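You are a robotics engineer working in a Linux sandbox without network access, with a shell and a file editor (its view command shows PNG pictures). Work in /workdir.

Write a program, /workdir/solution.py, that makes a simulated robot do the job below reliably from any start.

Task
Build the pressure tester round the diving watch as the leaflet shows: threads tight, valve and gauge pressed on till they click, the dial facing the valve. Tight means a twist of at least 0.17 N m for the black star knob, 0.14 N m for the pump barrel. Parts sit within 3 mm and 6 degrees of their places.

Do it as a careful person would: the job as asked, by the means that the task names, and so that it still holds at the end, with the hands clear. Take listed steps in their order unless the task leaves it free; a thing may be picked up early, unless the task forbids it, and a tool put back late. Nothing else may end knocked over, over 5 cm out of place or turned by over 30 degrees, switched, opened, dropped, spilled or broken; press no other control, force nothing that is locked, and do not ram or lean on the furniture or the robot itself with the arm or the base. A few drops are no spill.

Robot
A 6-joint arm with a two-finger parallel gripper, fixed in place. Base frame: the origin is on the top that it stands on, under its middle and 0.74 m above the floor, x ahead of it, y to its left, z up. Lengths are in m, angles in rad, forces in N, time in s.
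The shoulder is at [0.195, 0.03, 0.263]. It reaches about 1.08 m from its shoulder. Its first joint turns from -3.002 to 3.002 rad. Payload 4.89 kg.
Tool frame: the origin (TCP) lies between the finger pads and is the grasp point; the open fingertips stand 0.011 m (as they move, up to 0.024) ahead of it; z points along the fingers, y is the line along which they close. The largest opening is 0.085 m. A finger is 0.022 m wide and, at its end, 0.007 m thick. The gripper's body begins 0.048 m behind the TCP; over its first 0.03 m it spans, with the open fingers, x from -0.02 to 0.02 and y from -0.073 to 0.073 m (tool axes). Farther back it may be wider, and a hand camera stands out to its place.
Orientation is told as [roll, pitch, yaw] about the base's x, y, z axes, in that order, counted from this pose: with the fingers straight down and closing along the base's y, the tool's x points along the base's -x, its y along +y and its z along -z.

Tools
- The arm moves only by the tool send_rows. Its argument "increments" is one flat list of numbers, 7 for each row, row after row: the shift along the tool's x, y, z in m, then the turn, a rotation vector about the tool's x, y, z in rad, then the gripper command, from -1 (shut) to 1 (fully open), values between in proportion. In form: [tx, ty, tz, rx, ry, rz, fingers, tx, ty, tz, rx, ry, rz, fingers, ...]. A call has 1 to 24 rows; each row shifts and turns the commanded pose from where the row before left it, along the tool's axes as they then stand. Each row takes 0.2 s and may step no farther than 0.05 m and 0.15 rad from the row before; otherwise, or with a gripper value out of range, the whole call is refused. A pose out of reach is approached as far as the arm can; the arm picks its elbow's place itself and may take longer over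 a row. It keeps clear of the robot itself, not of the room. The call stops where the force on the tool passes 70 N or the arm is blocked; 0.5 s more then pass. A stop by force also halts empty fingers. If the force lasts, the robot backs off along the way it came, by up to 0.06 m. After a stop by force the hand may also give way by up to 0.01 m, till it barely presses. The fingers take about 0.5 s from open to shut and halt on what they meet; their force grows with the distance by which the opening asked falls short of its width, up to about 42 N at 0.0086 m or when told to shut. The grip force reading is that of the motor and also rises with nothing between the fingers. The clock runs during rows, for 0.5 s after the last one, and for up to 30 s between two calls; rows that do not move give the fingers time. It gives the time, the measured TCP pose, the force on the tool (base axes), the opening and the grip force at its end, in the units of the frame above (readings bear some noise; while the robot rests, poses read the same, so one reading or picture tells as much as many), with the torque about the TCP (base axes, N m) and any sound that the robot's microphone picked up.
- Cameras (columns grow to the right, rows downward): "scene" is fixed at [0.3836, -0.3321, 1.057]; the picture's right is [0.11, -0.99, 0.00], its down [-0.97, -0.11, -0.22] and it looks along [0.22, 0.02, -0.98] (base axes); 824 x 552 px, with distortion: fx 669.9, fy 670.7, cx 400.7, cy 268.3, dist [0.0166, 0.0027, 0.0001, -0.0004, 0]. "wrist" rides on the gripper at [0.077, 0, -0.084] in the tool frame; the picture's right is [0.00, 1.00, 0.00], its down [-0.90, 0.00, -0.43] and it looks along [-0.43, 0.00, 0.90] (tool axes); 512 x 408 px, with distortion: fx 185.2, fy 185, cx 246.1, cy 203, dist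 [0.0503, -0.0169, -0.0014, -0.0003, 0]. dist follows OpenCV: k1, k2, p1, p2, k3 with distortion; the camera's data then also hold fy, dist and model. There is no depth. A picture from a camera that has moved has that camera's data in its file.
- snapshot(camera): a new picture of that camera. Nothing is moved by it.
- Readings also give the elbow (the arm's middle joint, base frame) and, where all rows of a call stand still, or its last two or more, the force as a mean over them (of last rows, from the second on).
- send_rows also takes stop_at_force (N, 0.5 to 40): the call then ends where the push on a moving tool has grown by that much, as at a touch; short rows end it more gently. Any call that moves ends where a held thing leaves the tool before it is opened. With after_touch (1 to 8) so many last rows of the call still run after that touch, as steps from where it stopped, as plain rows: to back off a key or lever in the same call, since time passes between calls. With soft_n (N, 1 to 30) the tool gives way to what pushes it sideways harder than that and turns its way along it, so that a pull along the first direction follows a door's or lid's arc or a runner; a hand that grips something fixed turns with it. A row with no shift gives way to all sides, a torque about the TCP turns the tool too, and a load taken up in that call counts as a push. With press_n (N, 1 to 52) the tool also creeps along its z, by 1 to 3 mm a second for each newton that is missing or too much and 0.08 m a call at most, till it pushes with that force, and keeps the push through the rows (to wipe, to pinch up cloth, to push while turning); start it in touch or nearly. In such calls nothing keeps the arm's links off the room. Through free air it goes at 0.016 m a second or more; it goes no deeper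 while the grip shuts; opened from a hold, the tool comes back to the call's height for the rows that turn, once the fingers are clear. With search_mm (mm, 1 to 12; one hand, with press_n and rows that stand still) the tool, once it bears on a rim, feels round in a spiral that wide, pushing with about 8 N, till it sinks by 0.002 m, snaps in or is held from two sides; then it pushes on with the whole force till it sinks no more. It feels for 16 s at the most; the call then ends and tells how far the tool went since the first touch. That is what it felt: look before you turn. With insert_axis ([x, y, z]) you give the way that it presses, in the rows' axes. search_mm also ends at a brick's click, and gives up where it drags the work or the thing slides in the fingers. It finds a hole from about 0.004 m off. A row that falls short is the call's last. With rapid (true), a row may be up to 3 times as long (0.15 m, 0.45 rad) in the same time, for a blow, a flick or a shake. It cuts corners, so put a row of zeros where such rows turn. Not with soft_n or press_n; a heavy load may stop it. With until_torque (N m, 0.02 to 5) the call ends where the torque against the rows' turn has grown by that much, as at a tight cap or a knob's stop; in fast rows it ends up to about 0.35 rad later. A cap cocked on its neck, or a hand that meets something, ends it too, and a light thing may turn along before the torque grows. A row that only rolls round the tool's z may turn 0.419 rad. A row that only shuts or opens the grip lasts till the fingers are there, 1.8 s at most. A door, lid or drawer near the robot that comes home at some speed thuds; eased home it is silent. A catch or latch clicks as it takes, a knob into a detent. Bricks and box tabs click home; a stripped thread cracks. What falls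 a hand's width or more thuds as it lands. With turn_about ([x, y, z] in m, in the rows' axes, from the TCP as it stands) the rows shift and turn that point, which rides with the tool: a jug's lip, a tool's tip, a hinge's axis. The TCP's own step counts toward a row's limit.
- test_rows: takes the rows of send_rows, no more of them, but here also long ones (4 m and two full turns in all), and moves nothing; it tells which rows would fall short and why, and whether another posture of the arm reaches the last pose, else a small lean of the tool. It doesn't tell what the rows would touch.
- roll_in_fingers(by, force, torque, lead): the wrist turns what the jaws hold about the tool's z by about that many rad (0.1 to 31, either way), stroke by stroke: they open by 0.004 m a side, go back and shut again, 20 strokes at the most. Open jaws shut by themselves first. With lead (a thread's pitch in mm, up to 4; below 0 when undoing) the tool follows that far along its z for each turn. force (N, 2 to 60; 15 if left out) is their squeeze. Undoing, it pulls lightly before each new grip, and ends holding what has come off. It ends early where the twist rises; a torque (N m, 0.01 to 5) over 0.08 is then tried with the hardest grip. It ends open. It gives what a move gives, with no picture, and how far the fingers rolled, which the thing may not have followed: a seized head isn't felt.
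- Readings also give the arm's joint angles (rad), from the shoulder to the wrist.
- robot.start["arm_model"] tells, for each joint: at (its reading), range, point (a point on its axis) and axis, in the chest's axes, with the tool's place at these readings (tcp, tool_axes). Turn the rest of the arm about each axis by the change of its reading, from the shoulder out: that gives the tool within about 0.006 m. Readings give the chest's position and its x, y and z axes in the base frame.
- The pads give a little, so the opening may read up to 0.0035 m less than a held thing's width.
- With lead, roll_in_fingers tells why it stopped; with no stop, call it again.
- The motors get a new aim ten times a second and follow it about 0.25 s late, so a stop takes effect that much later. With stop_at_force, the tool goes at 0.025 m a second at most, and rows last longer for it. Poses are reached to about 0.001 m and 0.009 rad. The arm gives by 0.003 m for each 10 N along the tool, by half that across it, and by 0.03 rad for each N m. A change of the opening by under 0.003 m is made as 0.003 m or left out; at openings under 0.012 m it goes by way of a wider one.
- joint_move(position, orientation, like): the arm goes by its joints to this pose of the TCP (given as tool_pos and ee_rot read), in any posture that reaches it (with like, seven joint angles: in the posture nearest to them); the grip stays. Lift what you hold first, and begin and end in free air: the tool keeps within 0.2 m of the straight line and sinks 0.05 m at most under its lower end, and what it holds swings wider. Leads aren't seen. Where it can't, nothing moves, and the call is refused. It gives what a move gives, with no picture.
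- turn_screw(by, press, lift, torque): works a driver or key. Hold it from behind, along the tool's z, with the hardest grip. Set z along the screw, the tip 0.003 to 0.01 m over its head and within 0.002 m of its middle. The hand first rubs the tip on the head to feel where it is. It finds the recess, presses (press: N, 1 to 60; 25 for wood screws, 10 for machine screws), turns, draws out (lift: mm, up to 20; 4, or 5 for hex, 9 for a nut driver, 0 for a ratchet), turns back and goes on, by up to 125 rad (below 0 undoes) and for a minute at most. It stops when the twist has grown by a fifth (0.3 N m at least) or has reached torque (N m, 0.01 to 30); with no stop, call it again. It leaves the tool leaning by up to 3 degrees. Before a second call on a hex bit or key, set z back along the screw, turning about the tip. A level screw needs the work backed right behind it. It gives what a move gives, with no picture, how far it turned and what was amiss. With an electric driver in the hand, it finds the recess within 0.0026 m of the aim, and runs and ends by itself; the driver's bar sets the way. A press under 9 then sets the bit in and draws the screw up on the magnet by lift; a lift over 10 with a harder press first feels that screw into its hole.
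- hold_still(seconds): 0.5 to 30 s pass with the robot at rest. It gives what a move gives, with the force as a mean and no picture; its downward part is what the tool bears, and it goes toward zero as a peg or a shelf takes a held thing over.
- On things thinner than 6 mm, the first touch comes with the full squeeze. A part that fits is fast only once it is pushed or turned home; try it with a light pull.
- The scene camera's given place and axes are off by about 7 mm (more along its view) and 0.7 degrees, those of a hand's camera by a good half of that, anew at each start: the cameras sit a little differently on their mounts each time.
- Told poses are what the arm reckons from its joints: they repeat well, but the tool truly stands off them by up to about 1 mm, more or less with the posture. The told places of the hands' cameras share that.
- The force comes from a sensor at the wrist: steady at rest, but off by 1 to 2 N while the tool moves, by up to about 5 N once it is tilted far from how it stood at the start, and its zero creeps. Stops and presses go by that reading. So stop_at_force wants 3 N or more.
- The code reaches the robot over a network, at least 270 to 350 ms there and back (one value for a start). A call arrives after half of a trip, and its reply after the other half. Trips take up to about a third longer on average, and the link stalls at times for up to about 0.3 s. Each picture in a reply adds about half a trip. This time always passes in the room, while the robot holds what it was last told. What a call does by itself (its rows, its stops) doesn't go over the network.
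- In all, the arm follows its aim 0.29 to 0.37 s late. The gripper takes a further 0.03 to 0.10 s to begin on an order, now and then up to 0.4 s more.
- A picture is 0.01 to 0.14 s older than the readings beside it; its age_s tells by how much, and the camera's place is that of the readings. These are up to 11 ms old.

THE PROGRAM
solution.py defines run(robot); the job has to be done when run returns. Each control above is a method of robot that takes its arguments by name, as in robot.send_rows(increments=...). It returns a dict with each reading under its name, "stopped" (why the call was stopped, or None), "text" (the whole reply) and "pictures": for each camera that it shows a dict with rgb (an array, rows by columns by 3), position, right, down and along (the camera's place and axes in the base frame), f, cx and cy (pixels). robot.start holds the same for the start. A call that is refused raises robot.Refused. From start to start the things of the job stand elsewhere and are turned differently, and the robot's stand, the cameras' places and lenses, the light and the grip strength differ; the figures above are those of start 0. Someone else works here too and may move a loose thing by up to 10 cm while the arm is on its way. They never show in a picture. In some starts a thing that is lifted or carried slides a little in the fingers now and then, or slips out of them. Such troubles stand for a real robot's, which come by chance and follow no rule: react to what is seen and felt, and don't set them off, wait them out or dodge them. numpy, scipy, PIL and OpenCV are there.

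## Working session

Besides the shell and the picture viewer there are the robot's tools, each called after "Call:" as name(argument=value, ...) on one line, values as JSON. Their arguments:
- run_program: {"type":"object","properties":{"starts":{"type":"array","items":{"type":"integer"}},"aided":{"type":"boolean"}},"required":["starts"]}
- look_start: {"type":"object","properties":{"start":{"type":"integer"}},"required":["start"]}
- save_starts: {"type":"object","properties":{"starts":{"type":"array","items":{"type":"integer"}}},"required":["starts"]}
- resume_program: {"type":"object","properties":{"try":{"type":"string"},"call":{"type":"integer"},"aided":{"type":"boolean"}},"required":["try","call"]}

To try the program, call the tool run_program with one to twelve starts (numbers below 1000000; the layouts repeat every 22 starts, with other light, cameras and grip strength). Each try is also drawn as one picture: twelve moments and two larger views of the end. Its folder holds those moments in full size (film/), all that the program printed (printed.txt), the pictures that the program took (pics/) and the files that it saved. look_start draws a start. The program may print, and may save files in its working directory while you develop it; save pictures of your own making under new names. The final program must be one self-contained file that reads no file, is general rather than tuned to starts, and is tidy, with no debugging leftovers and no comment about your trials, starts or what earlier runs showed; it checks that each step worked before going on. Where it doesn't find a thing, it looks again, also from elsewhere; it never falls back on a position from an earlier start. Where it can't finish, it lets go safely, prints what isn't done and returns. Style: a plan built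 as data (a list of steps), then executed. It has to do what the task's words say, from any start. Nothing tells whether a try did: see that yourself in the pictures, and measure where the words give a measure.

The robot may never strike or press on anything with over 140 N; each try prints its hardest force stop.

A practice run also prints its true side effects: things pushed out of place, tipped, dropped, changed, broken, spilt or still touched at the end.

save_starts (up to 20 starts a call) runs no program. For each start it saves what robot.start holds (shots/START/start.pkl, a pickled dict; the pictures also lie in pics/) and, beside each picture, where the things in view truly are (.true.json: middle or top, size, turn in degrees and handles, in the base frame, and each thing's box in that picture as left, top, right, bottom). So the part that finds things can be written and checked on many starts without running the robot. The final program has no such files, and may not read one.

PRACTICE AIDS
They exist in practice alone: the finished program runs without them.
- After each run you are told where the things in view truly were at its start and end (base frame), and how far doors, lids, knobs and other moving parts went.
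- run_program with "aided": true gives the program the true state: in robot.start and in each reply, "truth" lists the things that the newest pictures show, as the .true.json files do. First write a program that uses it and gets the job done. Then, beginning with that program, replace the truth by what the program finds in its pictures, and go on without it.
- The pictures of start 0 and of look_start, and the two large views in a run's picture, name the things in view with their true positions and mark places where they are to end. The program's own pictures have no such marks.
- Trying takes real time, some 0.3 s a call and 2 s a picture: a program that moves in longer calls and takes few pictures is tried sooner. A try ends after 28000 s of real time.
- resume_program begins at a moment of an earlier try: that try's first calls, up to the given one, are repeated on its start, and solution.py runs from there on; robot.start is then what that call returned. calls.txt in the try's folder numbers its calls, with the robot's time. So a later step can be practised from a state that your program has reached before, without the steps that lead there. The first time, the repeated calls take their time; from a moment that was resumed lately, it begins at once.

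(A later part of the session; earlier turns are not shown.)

View /workdir/runs/054_start333/film.png

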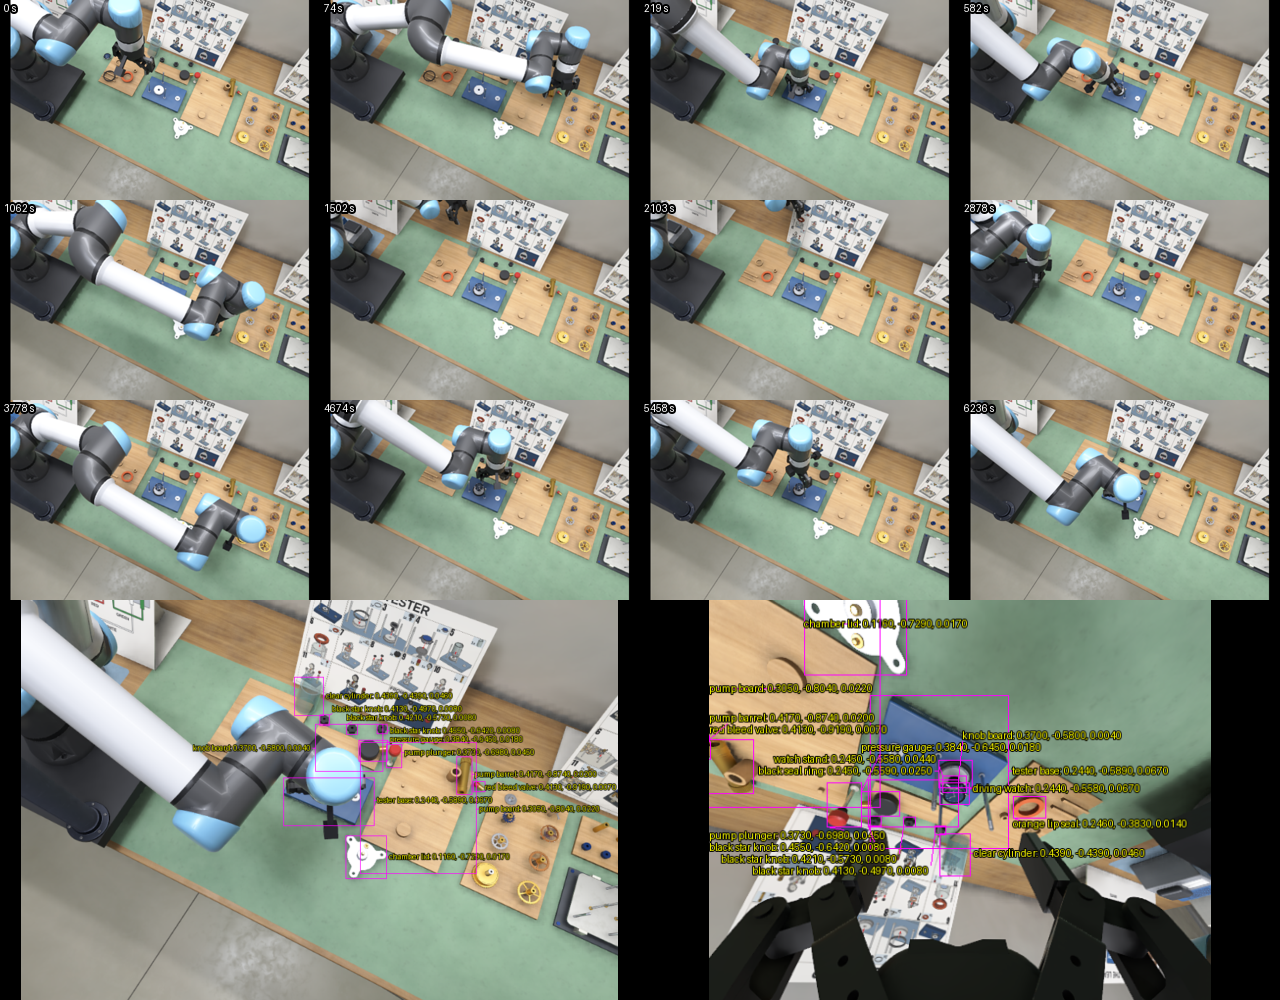

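View /workdir/runs/054_start337/film.png

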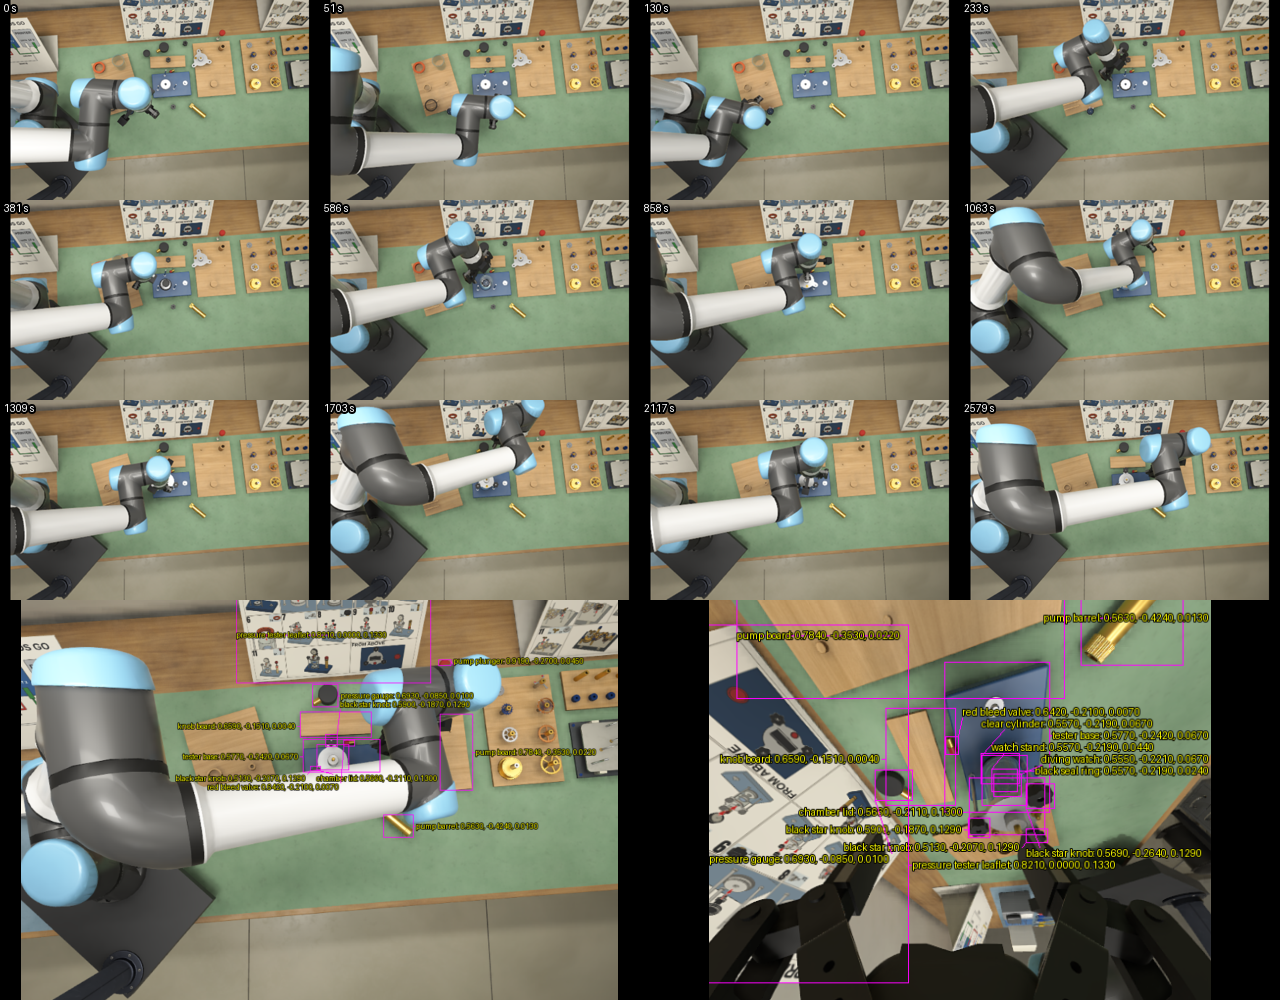

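```bash
cd /workdir; cat src/70_job.py
```

```text
# ---------------------------------------------------------------- the job

ATTEMPTS = 12
HIDDEN_BY = {stand: watch, watch: lip_seal, cylinder: lip_seal}


@dataclass(eq=False)
class Step:
    """One step of the leaflet. Its place is the part's seat on its host; the other lengths are heights over that seat."""
    text: str
    action: str
    kind: Kind
    host: Kind
    place: tuple
    entry: float = 0
    stops_at: float = 0
    effort: float = 0
    slack: float = 3
    lean: float = 6

    @property
    def seat(self):
        return shift(np.array(self.place) * MM)


class Job:
    """Carries out steps. Each of them checks its result, and raises Trouble if that is not as it should be."""

    def __init__(self, robot, plan):
        self.arm = Arm(robot)
        self.bench = Bench(robot, self.arm)
        self.hand = Hand(self.arm, self.bench)
        self.done, self.left, self.failures, self.trouble = [], list(plan), Counter(), None
        self.placed, self.clicks_before = {}, {}
        self.spin = self.tool_at_seat = None

    @property
    def attempt(self):
        return self.failures[self.left[0]]

    def try_next_step(self):
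        """A step fails by trouble, or where its sums find nothing to work on. Its next attempt begins with a recovery."""
        try:
            if self.trouble:
                self.recover()
            getattr(self, self.left[0].action)(self.left[0])
            self.done.append(self.left.pop(0))
            self.trouble = None
        except (Trouble, ValueError, IndexError) as trouble:
            print(f"{self.left[0].text}: {trouble}")
            self.trouble = trouble
            self.failures[self.left[0]] += 1
            if isinstance(trouble, Lost) and self.bench.held:
                self.hand.forget().lose()

    def recover(self):
        """Gets back to a state from which the step can begin anew."""
        hand, bench, step = self.hand, self.bench, self.left[0]
        hand.back_off()
        if isinstance(self.trouble, Moved):
            bench.find_base(0.1)
        elif bench.held and (self.attempt % 2 == 0 or self.spin is None):
            hand.put_aside()
        if step.kind in (watch, cylinder, lip_seal, lid) and not bench.held and not bench.has_built(lid):
            if self.part_for(step).pose is None:
                bench.locate(self.part_for(step))
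            self.take_back()

    def take_back(self):
        """Goes back to the first step whose part has been upset since, of those that can be seen."""
        for step in self.done[::-1]:
            if step.action == "set_on" and not self.bench.has_built(HIDDEN_BY.get(step.kind)) and not self.still_sits(step):
                print(f"{step.text}: to be done again")
                while step in self.done:
                    self.left.insert(0, self.done.pop())
                    self.part_for(self.left[0]).seat = None
                self.part_for(step).lose()
                self.failures[step] += 1

    def host_of(self, step):
        return self.bench.base if step.host is base else next(thing for thing in self.bench.built() if thing.kind is step.host)

    def seat_on_base(self, step):
        return step.seat if step.host is base else self.host_of(step).seat @ step.seat

    def part_for(self, step):
        """The part that the step has begun with, or else the nearest one of its kind."""
        key = (step.kind, step.place)
        if key not in self.placed:
            spare = [thing for thing in self.bench.parts if thing.kind is step.kind and thing not in self.placed.values()]
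            middle = self.bench.base.centre
            self.placed[key] = min(spare, key=lambda thing: np.inf if thing.pose is None else norm(thing.centre - middle))
        return self.placed[key]

    # ------------------------------------------------------------ putting a part in

    def clear_chamber(self, but):
        """Takes away loose parts that have come to lie on the chamber, the topmost first."""
        bench = self.bench
        for thing in bench.loose()[::-1]:
            place = thing.last_seen if thing.pose is None else thing.centre
            if thing is not but and place is not None and bench.is_in_chamber(place):
                views = bench.locate(thing)
                if bench.is_in_chamber(thing.centre):
                    self.hand.move_aside(thing, views)

    def pick_up(self, step, views):
        """Takes the part in a grip in which it can go to its seat."""
        goal, is_keyed = self.seat_on_base(step) @ shift(Z * step.stops_at * MM), step.kind.folds == 1
        self.hand.fetch(self.part_for(step), views, goal @ (SPINS[:1] if is_keyed else SPINS))
        self.spin = np.eye(4) if is_keyed else turn(Z, heading(inverse(self.host_of(step).pose) @ self.hand.move.goal))

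    def insert(self, step):
        """Fetches the part and lowers it onto its seat till it stops. Says False if it lies there already."""
        arm, thing = self.arm, self.part_for(step)
        if thing is not self.bench.held:
            thing.seat = self.spin = None
            self.clear_chamber(but=thing)
            views = self.bench.locate(thing)
            if self.attempt % 2 and self.sits(step, step.stops_at):
                return False
            self.pick_up(step, views)
        self.tool_at_seat = self.hand.bring(self.host_of(step), step.seat @ self.spin, step.entry * MM)
        arm.line(shift(-Z * 0.003) @ self.tool_at_seat, MM if step.entry < 30 else 0.002, stop_at_force=TOUCH)
        on_the_rim = max(step.stops_at + 2, step.entry - 2.5) * MM
        for go_on in (self.lower, self.feel_for_seat):
            if step.kind is not ring and self.height > on_the_rim:
                go_on(TOUCH)
        if step.kind is not ring and self.height > on_the_rim:
            raise Trouble(f"the {step.kind.name} does not go in")
        return True

    @property
    def height(self):
        """How far the held part is over its seat."""
        return (self.arm.pose - self.tool_at_seat)[2, 3]

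    def lower(self, force):
        """Lowers the held part toward its seat till it bears with a force. What gives way is passed."""
        for _ in range(8):
            height = self.height
            goal = shift(-Z * (height + 0.002 + GIVE[2] * force)) @ self.arm.pose
            if not self.arm.line(goal, 0.002 if height > 0.01 else MM, stop_at_force=force) or self.height > height - MM:
                return

    def feel_for_seat(self, force):
        """Lets the held part feel its way in. The tester is loose, and may be dragged along by that."""
        arm, bench = self.arm, self.bench
        arm.wait(3, press_n=2 * force, search_mm=3, insert_axis=(-arm.pose[2, :3]).tolist())
        arm.line(arm.pose)
        self.lower(force)
        bench.place_base(shift((arm.pose - self.tool_at_seat)[:3, 3]) @ bench.base.pose)

    def press_from_above(self, thing, poses, opening, force):
        arm = self.arm
        pose = self.hand.poise(poses @ shift(-Z * fingertip(opening)), opening, thing)
        arm.line(shift(Z * 0.004) @ pose, stop_at_force=TOUCH)
        arm.line(shift(-Z * 0.012) @ pose, MM, stop_at_force=TOUCH)
        for _ in range(6):
            if arm.load[2] < 0.9 * force:
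                arm.push(force)
        self.hand.back_off()

    def press_on_top(self, thing, force):
        top = spot(thing.pose, Z * thing.kind.solid.bounds()[1][:, 2].max())
        self.press_from_above(thing, shift(top) @ SPINS @ DOWN, 0, force)

    # ------------------------------------------------------------ checking how it sits

    def inspect(self, step):
        """Renews the pose of a part that has been let go at its seat."""
        bench, thing = self.bench, self.part_for(step)
        kind, seat = LOOKS_IN_PLACE.get(step.kind, step.kind), self.seat_on_base(step)
        more_views = bench.views_of(centre(kind, bench.base.pose @ seat), 0.03, thing)
        for _ in range(2):
            views = list(itertools.islice(more_views, 3))
            bench.calibrate(views, bench.base.pose)
            poses = (bench.base.pose @ seat, thing.pose, shift(Z * 0.003) @ bench.base.pose @ seat)
            quality, pose = best_of(refine(views, kind, pose, bench.solids(thing)) for pose in poses)
            if quality > 0.28:
                thing.pose = pose
                return
        raise Astray(f"the {step.kind.name} is not at its seat")

    def offset(self, step):
        """How far the part is aside, above and askew of its seat."""
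        kind = step.kind
        local = inverse(self.bench.base.pose @ self.seat_on_base(step)) @ self.part_for(step).pose
        away = centre(kind, local) - kind.solid.middle
        return norm(away[:2]), away[2], norm(to_step(local)[3:]) if kind.folds == 1 else angle_between(local[:3, 2], Z)

    def sits(self, step, higher=0, more_lean=0):
        """Whether the part is on its seat, or else over it by so many mm at the most, and then maybe more askew."""
        aside, above, askew = self.offset(step)
        lean = 14 if higher else step.lean + more_lean
        return aside < 0.003 and -step.slack < above / MM < step.slack + higher and askew < lean * DEG

    def still_sits(self, step):
        """Whether a part that was built in has stayed there. Seen through the cylinder, its lean is less sure."""
        try:
            self.inspect(step)
        except Astray:
            return False
        return self.sits(step, more_lean=4)

    def is_fast(self, step):
        """Whether a part withstands a light pull. If it does not, it is now in the fingers."""
        try:
            self.pick_up(step, self.bench.locate(self.part_for(step)))
        except Stuck:
            return True
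        return False

    def accept(self, step):
        """Counts the part as built in, if it sits on its seat."""
        thing = self.part_for(step)
        if not self.sits(step):
            raise Trouble(f"the {step.kind.name} does not sit right")
        self.bench.build_in(thing, self.bench.base.pose @ step.seat if step.kind in (ring, cylinder) else thing.pose)

    # ------------------------------------------------------------ the actions

    def get_bearings(self, _):
        self.bench.get_bearings()

    def bring_near(self, step):
        """Moves a part inward if the arm would have few ways to it once the gauge stands in the forearm's way."""
        bench, thing, self.spin = self.bench, self.part_for(step), None
        if thing.pose is None:
            bench.locate(thing)
        poses = shift(thing.centre * (1, 1, 0) + Z * 0.025) @ SPINS[:, None] @ turn(Y, np.arange(5, 60, 10) * DEG) @ DOWN
        gauge_seat = self.seat_on_base(next(later for later in self.left if later.kind is gauge))
        world = bench.world(*bench.loose()) + GAUGE.at(bench.base.pose @ gauge_seat)
        if np.mean(arm_room(joints_for(poses), world) > 0.008) < 0.25:
            self.hand.move_aside(thing, bench.locate(thing))

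    def check(self, step):
        self.inspect(step)
        self.accept(step)

    def check_again(self, step):
        if not self.still_sits(step):
            raise Astray(f"the {step.kind.name} has been upset")

    def lay_ring(self, step):
        """Lets the ring go just over the boss, and presses it down round that where it hangs."""
        thing = self.part_for(step)
        if self.insert(step):
            self.hand.let_go()
        self.inspect(step)
        for force in (14, 14, 18, 18, 18):
            _, above, askew = self.offset(step)
            if self.sits(step, step.stops_at) and (above > 0.0015 or askew > 5 * DEG):
                poses = self.bench.base.pose @ step.seat @ turn(Z, round_about(6) + 30 * DEG) @ shift(Z * 0.01) @ DOWN
                slopes = np.abs(poses[:, :3, 1] @ thing.pose[:3, 2])
                self.press_from_above(thing, poses[slopes > 0.95 * slopes.max()], 0.053, force)
                self.inspect(step)
        self.accept(step)

    def set_on(self, step):
        if self.insert(step):
            if step.effort:
                self.lower(step.effort)
            if self.height > (step.stops_at + 4) * MM:
                raise Trouble(f"the {step.kind.name} does not go home")
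            self.hand.let_go()
        self.inspect(step)
        if step.stops_at and self.sits(step, step.stops_at) and not self.sits(step):
            self.press_on_top(self.part_for(step), step.effort)
            self.inspect(step)
        self.accept(step)

    def press_on(self, step):
        """Pushes the part on, harder and harder, till it clicks: first as it is held, then with the fingertips.

        A click between two calls goes unheard, so a silent part is tried with a pull and then pressed once more.
        """
        arm, thing = self.arm, self.part_for(step)
        clicks = self.clicks_before.setdefault(thing, arm.clicks)
        if arm.clicks == clicks and self.insert(step):
            for force in range(12, step.effort + 1, 8):
                if arm.clicks == clicks and self.height > -0.002:
                    arm.push(force)
            self.hand.look()
            above = (arm.pose @ self.hand.in_hand - self.bench.base.pose @ self.seat_on_base(step))[2, 3]
            if arm.clicks == clicks and above > (step.entry - 2.5) * MM:
                raise Trouble(f"the {step.kind.name} does not go onto its nipple")
            self.hand.let_go()
        self.inspect(step)
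        for force in (40, 52):
            is_askew = thing.pose[2, 2] < np.cos(2.5 * DEG)
            if self.sits(step, step.entry) and (arm.clicks == clicks or is_askew or not self.sits(step)):
                self.press_on_top(thing, force)
                self.inspect(step)
        if arm.clicks == clicks:
            if not (self.sits(step) and self.is_fast(step)):
                raise Trouble(f"the {step.kind.name} does not click")
            self.press_on_top(thing, 52)
            self.inspect(step)
        self.accept(step)

    def screw_on(self, step):
        """Sets the part on its thread and runs it down till it is nearly home."""
        bench, thing = self.bench, self.part_for(step)
        screwing = Screwing(self.hand, thing, step.seat)
        if thing.seat is None and self.insert(step):
            pose = bench.base.pose @ step.seat @ shift(Z * step.stops_at * MM) @ self.spin
            bench.build_in(self.hand.forget(), pose)
            screwing.start()
        else:
            bench.build_in(thing, bench.base.pose @ step.seat @ shift(Z * max(0, self.offset(step)[1])))
            screwing.come_round()
        screwing.run_down(0.0012)
        screwing.leave()

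    def tighten(self, step):
        thing = self.part_for(step)
        if thing.seat is None:
            self.screw_on(step)
        screwing = Screwing(self.hand, thing, step.seat)
        screwing.come_round()
        screwing.tighten(step.effort)
        screwing.leave()

    def stand_clear(self):
        """Puts down what is still held, and lifts the hand away."""
        self.hand.back_off()
        if self.bench.held:
            self.hand.put_aside()
        self.arm.open_wide(self.bench.world())
        self.arm.withdraw(Z, self.arm.points(), self.bench.world(), 0.08)


def knob_step(text, action, number, torque=0):
    angle = ROD_ANGLES[number - 1]
    return Step(text.format(number), action, knob, base, (ROD_CIRCLE * np.cos(angle), ROD_CIRCLE * np.sin(angle), 121),
                entry=12, stops_at=5.8, effort=torque)


def barrel_step(text, action, torque=0):
    return Step(text, action, barrel, base, (STUD_X, 0, 25.4), entry=8, stops_at=4.2, effort=torque)


def plunger_step(text, action):
    return Step(text, action, plunger, barrel, (0, 0, 21.3), entry=70.7, stops_at=7, effort=15)


PLAN = [
    Step("find the tester and its parts", "get_bearings", base, base, (0, 0, 0)),
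    Step("lay the black ring round the boss", "lay_ring", ring, base, (0, 0, PLATE_TOP),
         entry=16, stops_at=14, slack=2.5, lean=8),
    Step("set the stand into the boss", "set_on", stand, base, (0, 0, 24.5), entry=9, effort=8),
    Step("lay the watch on the stand", "set_on", watch, base, (0, 0, 60.3), entry=3),
    Step("set the cylinder on the black ring", "set_on", cylinder, base, (0, 0, 27), entry=6, effort=12),
    Step("check that the watch still lies on the stand", "check_again", watch, base, (0, 0, 60.3)),
    Step("set the lip seal into the cylinder", "set_on", lip_seal, base, (0, 0, 101.2), entry=6, slack=4.5),
    Step("lower the lid over the rods", "set_on", lid, base, (0, 0, 113), entry=20, effort=12, slack=4),
    *[knob_step("run knob {} down its rod", "screw_on", number) for number in (1, 2, 3)],
    *[knob_step("turn knob {} till it bears", "tighten", number, SNUG) for number in (3, 2)],
    *[knob_step("tighten knob {}", "tighten", number, 0.23) for number in (1, 3, 2, 1)],
    *[knob_step("check that knob {} is down", "check", number) for number in (1, 2, 3)],
    Step("check that the lid is level", "check", lid, base, (0, 0, 113)),
    Step("press the valve on", "press_on", valve, lid, (0, VALVE_Y, 12), entry=7.5, stops_at=7, effort=28),
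    barrel_step("have the pump barrel within reach", "bring_near"),
    plunger_step("have the plunger within reach", "bring_near"),
    Step("press the gauge on, its dial facing the valve", "press_on", gauge, lid, (0, 0, 25), entry=9, stops_at=3, effort=44),
    barrel_step("screw the pump barrel onto its stud", "screw_on"),
    barrel_step("tighten the pump barrel", "tighten", 0.2),
    barrel_step("check that the pump barrel is down", "check"),
    plunger_step("slide the plunger into the barrel", "set_on"),
]


def run(robot):
    job = Job(robot, PLAN)
    while job.left and job.attempt < ATTEMPTS:
        job.try_next_step()
    if job.left:
        print("Not done:", "; ".join(step.text for step in job.left))
    try:
        job.stand_clear()
    except Trouble as trouble:
        print("The hand could not be lifted clear:", trouble)
```

```bash
cd /workdir; cat src/55_bench.py
```

```text
# ---------------------------------------------------------------- the bench and what lies on it
# The bench's frame stands at the middle of the leaflet's foot; its y points to the wall.

TABLE = block(MAT, (-2000, 2000), (-2000, 2000), (-50, 0))
LEAFLET_AND_PROP = union([LEAFLET, block(WHITE, (-211, 211), (0, 303), (-60, 0)).at(turn(X, 60 * DEG)),
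                          block(WHITE, (-211, 211), (90, 200), (0, 150))])
SURROUNDINGS = union([block(WHITE, (-2000, 2000), (205, 300), (0, 1500)),
                      block(WHITE, (470, 2000), (-10, 205), (0, 270)), block(WHITE, (-2000, -540), (-10, 205), (0, 270)),
                      block(WHITE, (600, 2000), (-570, 0), (0, 120))])
UNSEEN_ROOM = union([tube(WHITE, 3000, 0, 190, bore=200), tube(WHITE, 3000, 0, 265, bore=250)])
UNSEEN_PARTS = tube(WHITE, 3000, 0, ABOVE_ALL / MM)
WORK_AREA = (-0.5, -0.53, 0.002), (0.44, 0.13, 0.115)
BOARD_AREAS = {seal_board: (-0.224, -0.18), pump_board: (0.224, -0.18), knob_board: (0, -0.115), gear_board: (0.464, -0.18)}
PARTS = (ring, stand, watch, cylinder, lip_seal, lid, knob, knob, knob, valve, gauge, barrel, plunger)

GOOD, SURE = 0.45, 0.55
ON_THE_TABLE = spread_of((5, 5, 0.3), (0.05, 0.05, 2))
AS_RECKONED = spread_of(1, 0.3)
AS_SHIFTED = spread_of((5, 5, 1), (0.3, 0.3, 3))
AS_SEATED = spread_of(0.2, 0.15)


@dataclass(eq=False)
class Thing:
    """A thing on the bench, its pose None while unknown. Once it is built in, seat is its pose on the tester's base."""
    kind: Kind
    pose: np.ndarray = None
    seat: np.ndarray = None
    last_seen: np.ndarray = None
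    missed_at: list = field(default_factory=list)
    put_at: list = field(default_factory=list)
    failed_grips: list = field(default_factory=list)

    @property
    def solid(self):
        return self.kind.solid.at(self.pose)

    @property
    def centre(self):
        return centre(self.kind, self.pose)

    def lose(self):
        self.last_seen, self.pose, self.seat = self.centre, None, None


def best_of(results):
    return max(results, key=lambda result: result[0], default=(-1, None))


def solids_of(things):
    return union(thing.solid for thing in things if thing.pose is not None)


class Bench:
    """Where everything is, and the looking that finds it out."""

    def __init__(self, robot, arm):
        self.robot, self.arm = robot, arm
        picture = robot.start["pictures"]["wrist"]
        self.camera = Camera(max(0, (picture["position"][2] - (arm.pose @ CAMERA_MOUNT)[2, 3]) / picture["along"][2]))
        self.base, self.gears = Thing(base), Solid()
        self.boards = [Thing(kind) for kind in BOARD_AREAS]
        self.parts = [Thing(kind) for kind in PARTS]
        self.frame, self.room = None, Solid()
        self.held = None
        self.surveys = 0

    def solids(self, *without):
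        return solids_of(thing for thing in [self.base] + self.boards + self.parts if thing not in without)

    def world(self, *without):
        return TABLE + self.room + self.gears + self.solids(*without)

    def built(self):
        return [thing for thing in self.parts if thing.seat is not None]

    def has_built(self, kind):
        return any(thing.kind is kind for thing in self.built())

    def loose(self):
        return [thing for thing in self.parts if thing.seat is None and thing is not self.held]

    def tester(self):
        return union([BASE] + [thing.kind.solid.at(thing.seat) for thing in self.built()])

    def deck(self):
        """The middle of the chamber's top, as far as that is built."""
        tester = self.tester()
        wide = ~tester.boxes & (tester.sizes[:, 0] > 0.016) & (tester.poses[:, 2, 2] > 0.9)
        return spot(self.base.pose, Z * tester[wide].bounds()[1][:, 2].max())

    def place_base(self, pose):
        self.base.pose = shift(pose[:3, 3] * (1, 1, 0)) @ turn(Z, heading(pose))
        for thing in self.built():
            thing.pose = self.base.pose @ thing.seat

    def build_in(self, thing, pose):
        thing.pose, thing.seat = pose, inverse(self.base.pose) @ pose

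    def is_in_chamber(self, point):
        return norm(point[..., :2] - self.base.pose[:2, 3]) < 0.06

    def looks(self, kind, pose):
        """The sort of thing that a part looks like in a pose."""
        return LOOKS_IN_PLACE.get(kind, kind) if norm((centre(kind, pose) - self.base.pose[:3, 3])[:2]) < 0.015 else kind

    def free_spots(self, thing, near):
        """Poses on bare mat or wood within easy reach, well away from each other, from all things and from the bench's edge."""
        grid = np.stack(np.meshgrid(np.arange(-0.4, 0.4, 0.01), np.arange(-0.45, -0.08, 0.01), [0]), -1).reshape(-1, 3)
        points, world = apply(self.frame, grid), ROBOT_PLATE + self.room + self.gears + self.solids(thing)
        is_slab = world.boxes & (world.bounds()[1][:, 2] < 0.011)
        off_wood = Solid(world.poses, world.sizes + Z, world.boxes, world.colours)[is_slab].distance(points, 0.12)
        points[:, 2] = 0.008 * (off_wood < 0)
        room = np.minimum(world[~is_slab].distance(points + Z * 0.004, 0.12), 1.5 * np.abs(off_wood))
        costs = (0.1 / np.maximum(room, 1e-3) + 20 * (norm(points - SHOULDER * X) - 0.55) ** 2 + norm(points - near)
                 + 8 * np.maximum(0, -0.3 - grid[:, 1]) + sum(0.5 * (norm(points - used) < 0.05) for used in thing.put_at))
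        spots = []
        for _ in range(4):
            spots.append(shift(points[np.argmin(costs)]))
            costs[norm(points - spots[-1][:3, 3]) < 0.08] = np.inf
        return spots

    def set_down(self, thing, pose):
        """A part's pose, with its lowest point drawn toward the ground if it is next to that."""
        points, world = apply(pose, thing.kind.solid.skin(3 * MM)), self.world(thing)
        gap = world[world.boxes].cast(points[points[:, 2].argmin()] + Z * 0.004, -Z[None])[0][0] - 0.004
        return shift(-Z * 0.75 * gap) @ pose if abs(gap) < 0.0035 and thing.kind is not ring else pose

    # ------------------------------------------------------------ taking pictures

    def snapshot(self):
        picture = self.robot.snapshot(camera="wrist")["pictures"]["wrist"]
        view = View(picture, self.camera, opening=self.arm.opening, held=self.arm.held)
        view.tool = view.told @ inverse(CAMERA_MOUNT)
        self.arm.agree_with(view.tool)
        return view

    def views_of(self, point, radius, subject=None, unseen=Solid()):
        """Yields close views of the space round a point, from ever new sides."""
        arm, world, others = self.arm, self.world() + unseen, self.solids(subject)
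        arm.open_wide(world)
        options = itertools.product(round_about(12), np.array([0, 20, -20, 40]) * DEG, (0.05, 0.08, 0.12, 0.17, 0.23))
        yaw, lean, away = np.array(list(options)).T
        poses = shift(point) @ turn(Z, yaw) @ turn(Y, lean) @ DOWN @ shift(np.outer(away + radius, (0.2, 0, -1)) - 0.025 * X)
        joints = joints_for(poses)
        usable = arm_room(joints, world) > 0.012
        usable[usable] = room_for(arm.points(), poses[usable], world, 0.03) > 0.018
        poses, joints, eyes = poses[usable], joints[usable], (poses[usable] @ CAMERA_MOUNT)[:, :3, 3]
        probes = point + 0.7 * radius * np.vstack([Z, X, -X, Y, -Y])
        depth = others[others.colours != GLASS].cast(eyes[:, None], probes - eyes[:, None])[0]
        costs = 8 * away[usable] + 0.5 * np.abs(lean[usable]) + 2 * np.mean(depth < 1 - radius / norm(eyes - point)[:, None], 1)
        for _ in range(min(len(costs), 12)):
            best = np.argmin(costs + 0.15 * norm((joints - arm.joints) * (3, 3, 3, 1, 1, 0.7)))
            costs[best] = np.inf
            try:
                travel(arm, poses[best], world)
            except NoWay:
                continue
            yield self.snapshot()
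            costs += 3 * np.maximum(0, 1 - angle_between(eyes - point, eyes[best] - point) / (50 * DEG))

    def look_at(self, point, count, radius, subject=None, unseen=Solid()):
        return list(itertools.islice(self.views_of(point, radius, subject, unseen), count))

    # ------------------------------------------------------------ the tester, the leaflet and the boards

    def spot_base(self):
        """The base's rough pose, from the fixed camera. If the arm hides it, the arm swings aside."""
        for swing_by in (0, 0.5, -1):
            if swing_by:
                raised = self.arm.pose @ shift(-Z * max(0, 0.36 - self.arm.pose[2, 3]))
                travel(self.arm, turn(Z, swing_by) @ raised, TABLE + UNSEEN_PARTS)
            view = View(self.robot.snapshot(camera="scene")["pictures"]["scene"], Camera())
            hidden = arm_shape(self.arm.joints)
            volume = Volume([view], np.eye(4), (-0.3, -1.2, 0.002), (1.3, 1, 0.04), base.grain, hidden)
            quality, pose = best_of(refine([view], base, pose, hidden) for pose in guesses(volume, base, 4))
            if quality > GOOD:
                return pose
        raise Trouble("the tester's base was not found")

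    def find_base(self, reach):
        """Finds the base within reach of its supposed place, and corrects the hand camera's mount on it."""
        point, height = self.base.centre, self.tester().bounds()[1][:, 2].max() / MM
        unseen = UNSEEN_PARTS + tube(WHITE, reach / MM + 100, 0, height).at(shift(point * (1, 1, 0)))
        views = self.look_at(spot(self.base.pose, Z * 0.06), 5, 0.05, self.base, unseen)
        volume = Volume(views, shift(point * (1, 1, 0)), (-0.3, -0.3, 0.002), (0.3, 0.3, 0.04), base.grain)
        poses = guesses(volume, base, 4) + [self.base.pose]
        quality, pose = best_of(refine(views, base, pose, reaches=(10, 8, 6, 4, 3)) for pose in poses)
        self.calibrate(views, pose)
        if score(views, self.tester(), self.base.pose) < GOOD:
            raise Trouble("the tester's base was not found")
        return views

    def calibrate(self, views, pose):
        for reaches in ((8, 6, 4, 3), (3, 2, 2)):
            pose = fit(views, self.tester(), pose, reaches, ON_THE_TABLE, camera=self.camera)
        self.place_base(pose)

    def find_leaflet(self, views):
        """Says whether the leaflet is found. It stands behind the base, on the side of the wooden boards, and faces it."""
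        middle = self.base.pose[:3, 3]
        volume = Volume(views, shift(middle), (-0.7, -0.7, 0.006), (0.7, 0.7, 0.1), leaflet.grain)
        wood = volume.places(WOOD) - middle
        behind = unit(wood[norm(wood) < 0.3].sum(0))

        def faces_base(poses, _):
            x, y, _ = spot(inverse(poses), middle).T
            return (np.abs(x) < 0.15) & (np.abs(y + 0.26) < 0.13) & (poses[:, :3, 1] @ behind > 0.1)

        poses = [pose @ shift(X * x) for pose in guesses(volume, leaflet, 2, faces_base) for x in (-0.05, 0, 0.05)]
        quality, pose = best_of(refine(views, leaflet, pose, reaches=(12, 8, 5, 3, 2)) for pose in poses)
        if quality > 0.4:
            self.frame, self.room = pose, (LEAFLET_AND_PROP + SURROUNDINGS).at(pose)
        return quality > 0.4

    def find_boards(self, views):
        volume = Volume(views, self.frame, (-0.58, -0.55, 0.008), (0.68, 0.09, 0.008), 0.008)
        for board in self.boards:
            def in_its_area(poses, _):
                local = inverse(self.frame) @ poses
                return (norm(local[:, :2, 3] - BOARD_AREAS[board.kind]) < 0.14) & (local[:, 0, 0] > 0.6)

            poses = guesses(volume, board.kind, 4, in_its_area)
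            board.pose = best_of(refine(views, board.kind, pose, reaches=(8, 5, 3, 2)) for pose in poses)[1]
            if board.kind is gear_board and board.pose is not None:
                self.gears = GEARS.at(board.pose)

    def get_bearings(self):
        """Finds the base, the leaflet and with it the bench's frame, and then all the rest."""
        self.place_base(self.spot_base())
        self.room = UNSEEN_ROOM.at(self.base.pose)
        views = self.find_base(0.04)
        for _ in range(3):
            if self.find_leaflet(views):
                return self.survey(views)
            views += self.look_at(spot(self.base.pose, Z * 0.1), 4, 0.15)
        raise Trouble("the leaflet was not found")

    def sight(self, host, view):
        """Renews the tester's place from a picture, and returns the pose in which that shows one of its parts."""
        tester, around = self.tester(), self.solids(self.base, *self.built())
        poses = [fit([view], tester, self.base.pose, reaches, known, around)
                 for reaches, known in (((4, 3, 2, 2), AS_RECKONED), ((10, 7, 5, 3, 2, 2), AS_SHIFTED))]
        quality, pose = best_of((edge_score([view], tester, pose, around) - toll, pose) for pose, toll in zip(poses, (0, 0.05)))
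        if quality < 0.25:
            raise Moved("the tester is not where it was")
        self.place_base(pose)
        if host is self.base:
            return pose
        others = self.solids(host).at(pose @ inverse(self.base.pose))
        return fit([view], host.kind.solid, pose @ host.seat, (2, 2), AS_SEATED, others)

    # ------------------------------------------------------------ the loose parts

    def survey(self, views=()):
        """Looks over the whole bench, from other places each time, and finds the boards and the loose parts."""
        views, offset = list(views), 0.04 * np.sin(2 * self.surveys)
        self.surveys += 1
        columns = [[(x + offset, y + offset / 2, 0) for y in (-0.39, -0.22, -0.06)[::(-1) ** number]]
                   for number, x in enumerate(np.linspace(-0.35, 0.33, 5))]
        for point in apply(self.frame, np.concatenate(columns)):
            views += self.look_at(point, 1, 0.09, unseen=UNSEEN_PARTS)
        self.calibrate(views, self.base.pose)
        self.find_leaflet(views)
        self.find_boards(views)
        for thing in self.loose():
            thing.pose = None
        doubts = self.find_parts(views)
        for thing in self.loose():
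            for point in doubts.get(thing.kind, [])[:3]:
                if thing.pose is None:
                    closer = self.look_at(point, 2, 0.09, unseen=UNSEEN_PARTS)
                    quality, pose = self.search(closer + best_views(views, point, 2), thing, point, 0.025)
                    thing.pose = pose if quality > GOOD else None
        return views

    def is_vacant(self, kind, pose):
        taken = solids_of([self.base] + self.parts)
        return np.mean(taken.distance(apply(pose, kind.solid.skin(8 * MM)), 0.005) < 0.001) < 0.3

    def candidates(self, volume, kind, count, taken, wanted, decks=()):
        """Rough poses for a part whose centre lies where it is wanted: the likeliest of all, and of the upright ones."""
        def is_possible(poses, floor):
            centres = centre(kind, poses)
            on_plate = BASE[:1].at(self.base.pose).distance(centres * (1, 1, 0) + Z * 0.01, 0.01) < 0
            on_floor = self.is_in_chamber(centres) if floor in decks else on_plate == (floor == PLATE_TOP)
            return wanted(centres) & on_floor & (taken.distance(centres, 0.01) > 0.001)

        totals, poses = matches(volume, kind, is_possible, decks)
        is_upright = poses[:, 2, 2] > 0.9
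        return likeliest(kind, totals, poses, count) + likeliest(kind, totals[is_upright], poses[is_upright], 2)

    def find_parts(self, views):
        """Finds loose parts, the plainest first. Returns the likeliest places of those that stay in doubt."""
        tried, doubts = {kind: [] for kind in PARTS}, {}
        for least, plate in ((0.65, 1), (SURE, 1), (SURE, 1), (0.5, 0)):
            masked = LEAFLET.at(self.frame) + self.gears + solids_of(self.parts) + self.base.solid[1 - plate:]
            volume, others, results = Volume(views, self.frame, *WORK_AREA, 4 * MM, masked), self.solids(), []
            for kind in dict.fromkeys(thing.kind for thing in self.loose() if thing.pose is None):
                barred = np.array([point for quality, point in tried[kind] if quality < 0.4]).reshape(-1, 3)
                missed = [point for thing in self.parts if thing.kind is kind for point in thing.missed_at]

                def is_new(centres):
                    return np.all(norm((centres[:, None] - barred)[..., :2]) > 0.006, 1)

                sort = kind if plate else kind.tumbled
                for pose in self.candidates(volume, sort, 4 * PARTS.count(kind), masked + self.base.solid, is_new):
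                    quality, exact = refine(best_views(views, centre(kind, pose), 4), kind, pose, others)
                    quality -= 0.1 * sum(norm(point - centre(kind, exact)) < 0.02 for point in missed)
                    tried[kind].append((quality, centre(kind, pose)))
                    results.append((quality, kind, exact))
            for quality, kind, pose in sorted(results, key=lambda result: -result[0]):
                thing = next((thing for thing in self.loose() if thing.kind is kind and thing.pose is None), None)
                if thing and quality > least and self.is_vacant(kind, pose):
                    thing.pose = pose
        for kind, places in tried.items():
            for _, point in sorted(places, key=lambda place: -place[0]):
                known = doubts.setdefault(kind, []) + [thing.centre for thing in self.parts if thing.pose is not None]
                if all(norm((point - other)[:2]) > 0.02 for other in known):
                    doubts[kind].append(point)
        return doubts

    def search(self, views, thing, point, reach, is_tumbled=False):
        """The best score and pose for a part within reach of a point. It may lie on the chamber, or lean on that."""
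        kind, others, deck = thing.kind, self.solids(thing), self.deck()
        levels = deck[2] / MM + np.arange(24, -41, -8)
        decks = tuple(levels[levels > PLATE_TOP + 4]) * bool(norm((point - deck)[:2]) < reach + 0.06)
        half, top = reach + kind.solid.centred.extent + 0.015, 2 * kind.solid.centred.extent + max(decks + (25,)) * MM
        volume = Volume(views, shift(point * (1, 1, 0)), (-half, -half, 0.001), (half, half, top), 0.75 * kind.grain)
        twins = solids_of(other for other in self.parts if other.kind is kind and other is not thing)

        def is_wanted(centres):
            return (norm((centres - point)[:, :2]) < reach) & (twins.distance(centres, 0.01) > 0.005)

        poses = self.candidates(volume, kind.tumbled if is_tumbled else kind, 12 if is_tumbled else 6, others, is_wanted, decks)
        poses += [thing.pose] * (thing.pose is not None) + [self.base.pose @ shift(Z * 0.03)] * (kind is cylinder and bool(decks))
        return best_of(refine(best_views(views, centre(kind, pose), 4), self.looks(kind, pose), pose, others) for pose in poses)

    def look_round(self, thing):
        """Looks for a part that has fallen or been moved, round the place where it was last seen."""
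        point, thing.last_seen = thing.last_seen * (1, 1, 0), None
        views = self.look_at(point + Z * 0.02, 4, 0.1, thing, UNSEEN_PARTS)
        if norm((point - self.deck())[:2]) < 0.12:
            views += self.look_at(self.deck(), 2, 0.06, thing, UNSEEN_PARTS)
            self.calibrate(views, self.base.pose)
        quality, pose = self.search(views, thing, point, 0.13, True)
        if quality > 0.5 and self.is_vacant(thing.kind, pose):
            thing.pose = pose

    def locate(self, thing):
        """Takes a close look at a loose part, and returns the views. If it is gone, it is looked for near and far."""
        for attempt in range(4):
            if attempt == 2:
                thing.last_seen = self.deck()
            if thing.pose is None and thing.last_seen is not None:
                self.look_round(thing)
            if thing.pose is None:
                self.survey()
            if thing.pose is not None:
                point, views = thing.centre, []
                for view in self.views_of(point, thing.kind.solid.centred.extent / 2, thing):
                    views.append(view)
                    if len(views) == 3 or len(views) == 1 and self.search(views, thing, point, 0.03)[0] < 0.3:
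                        break
                quality, pose = self.search(views, thing, point, 0.03)
                if len(views) == 3 and (quality < SURE or norm(centre(thing.kind, pose) - point) > 0.015):
                    reach = 0.02 + thing.kind.solid.centred.extent
                    quality, pose = best_of([(quality, pose), self.search(views, thing, point, reach, True)])
                if quality > GOOD:
                    thing.pose = self.set_down(thing, pose)
                    return views
                thing.missed_at.append(point)
                thing.pose, thing.last_seen = None, None if attempt else point
        raise Trouble(f"the {thing.kind.name} was not found")
```

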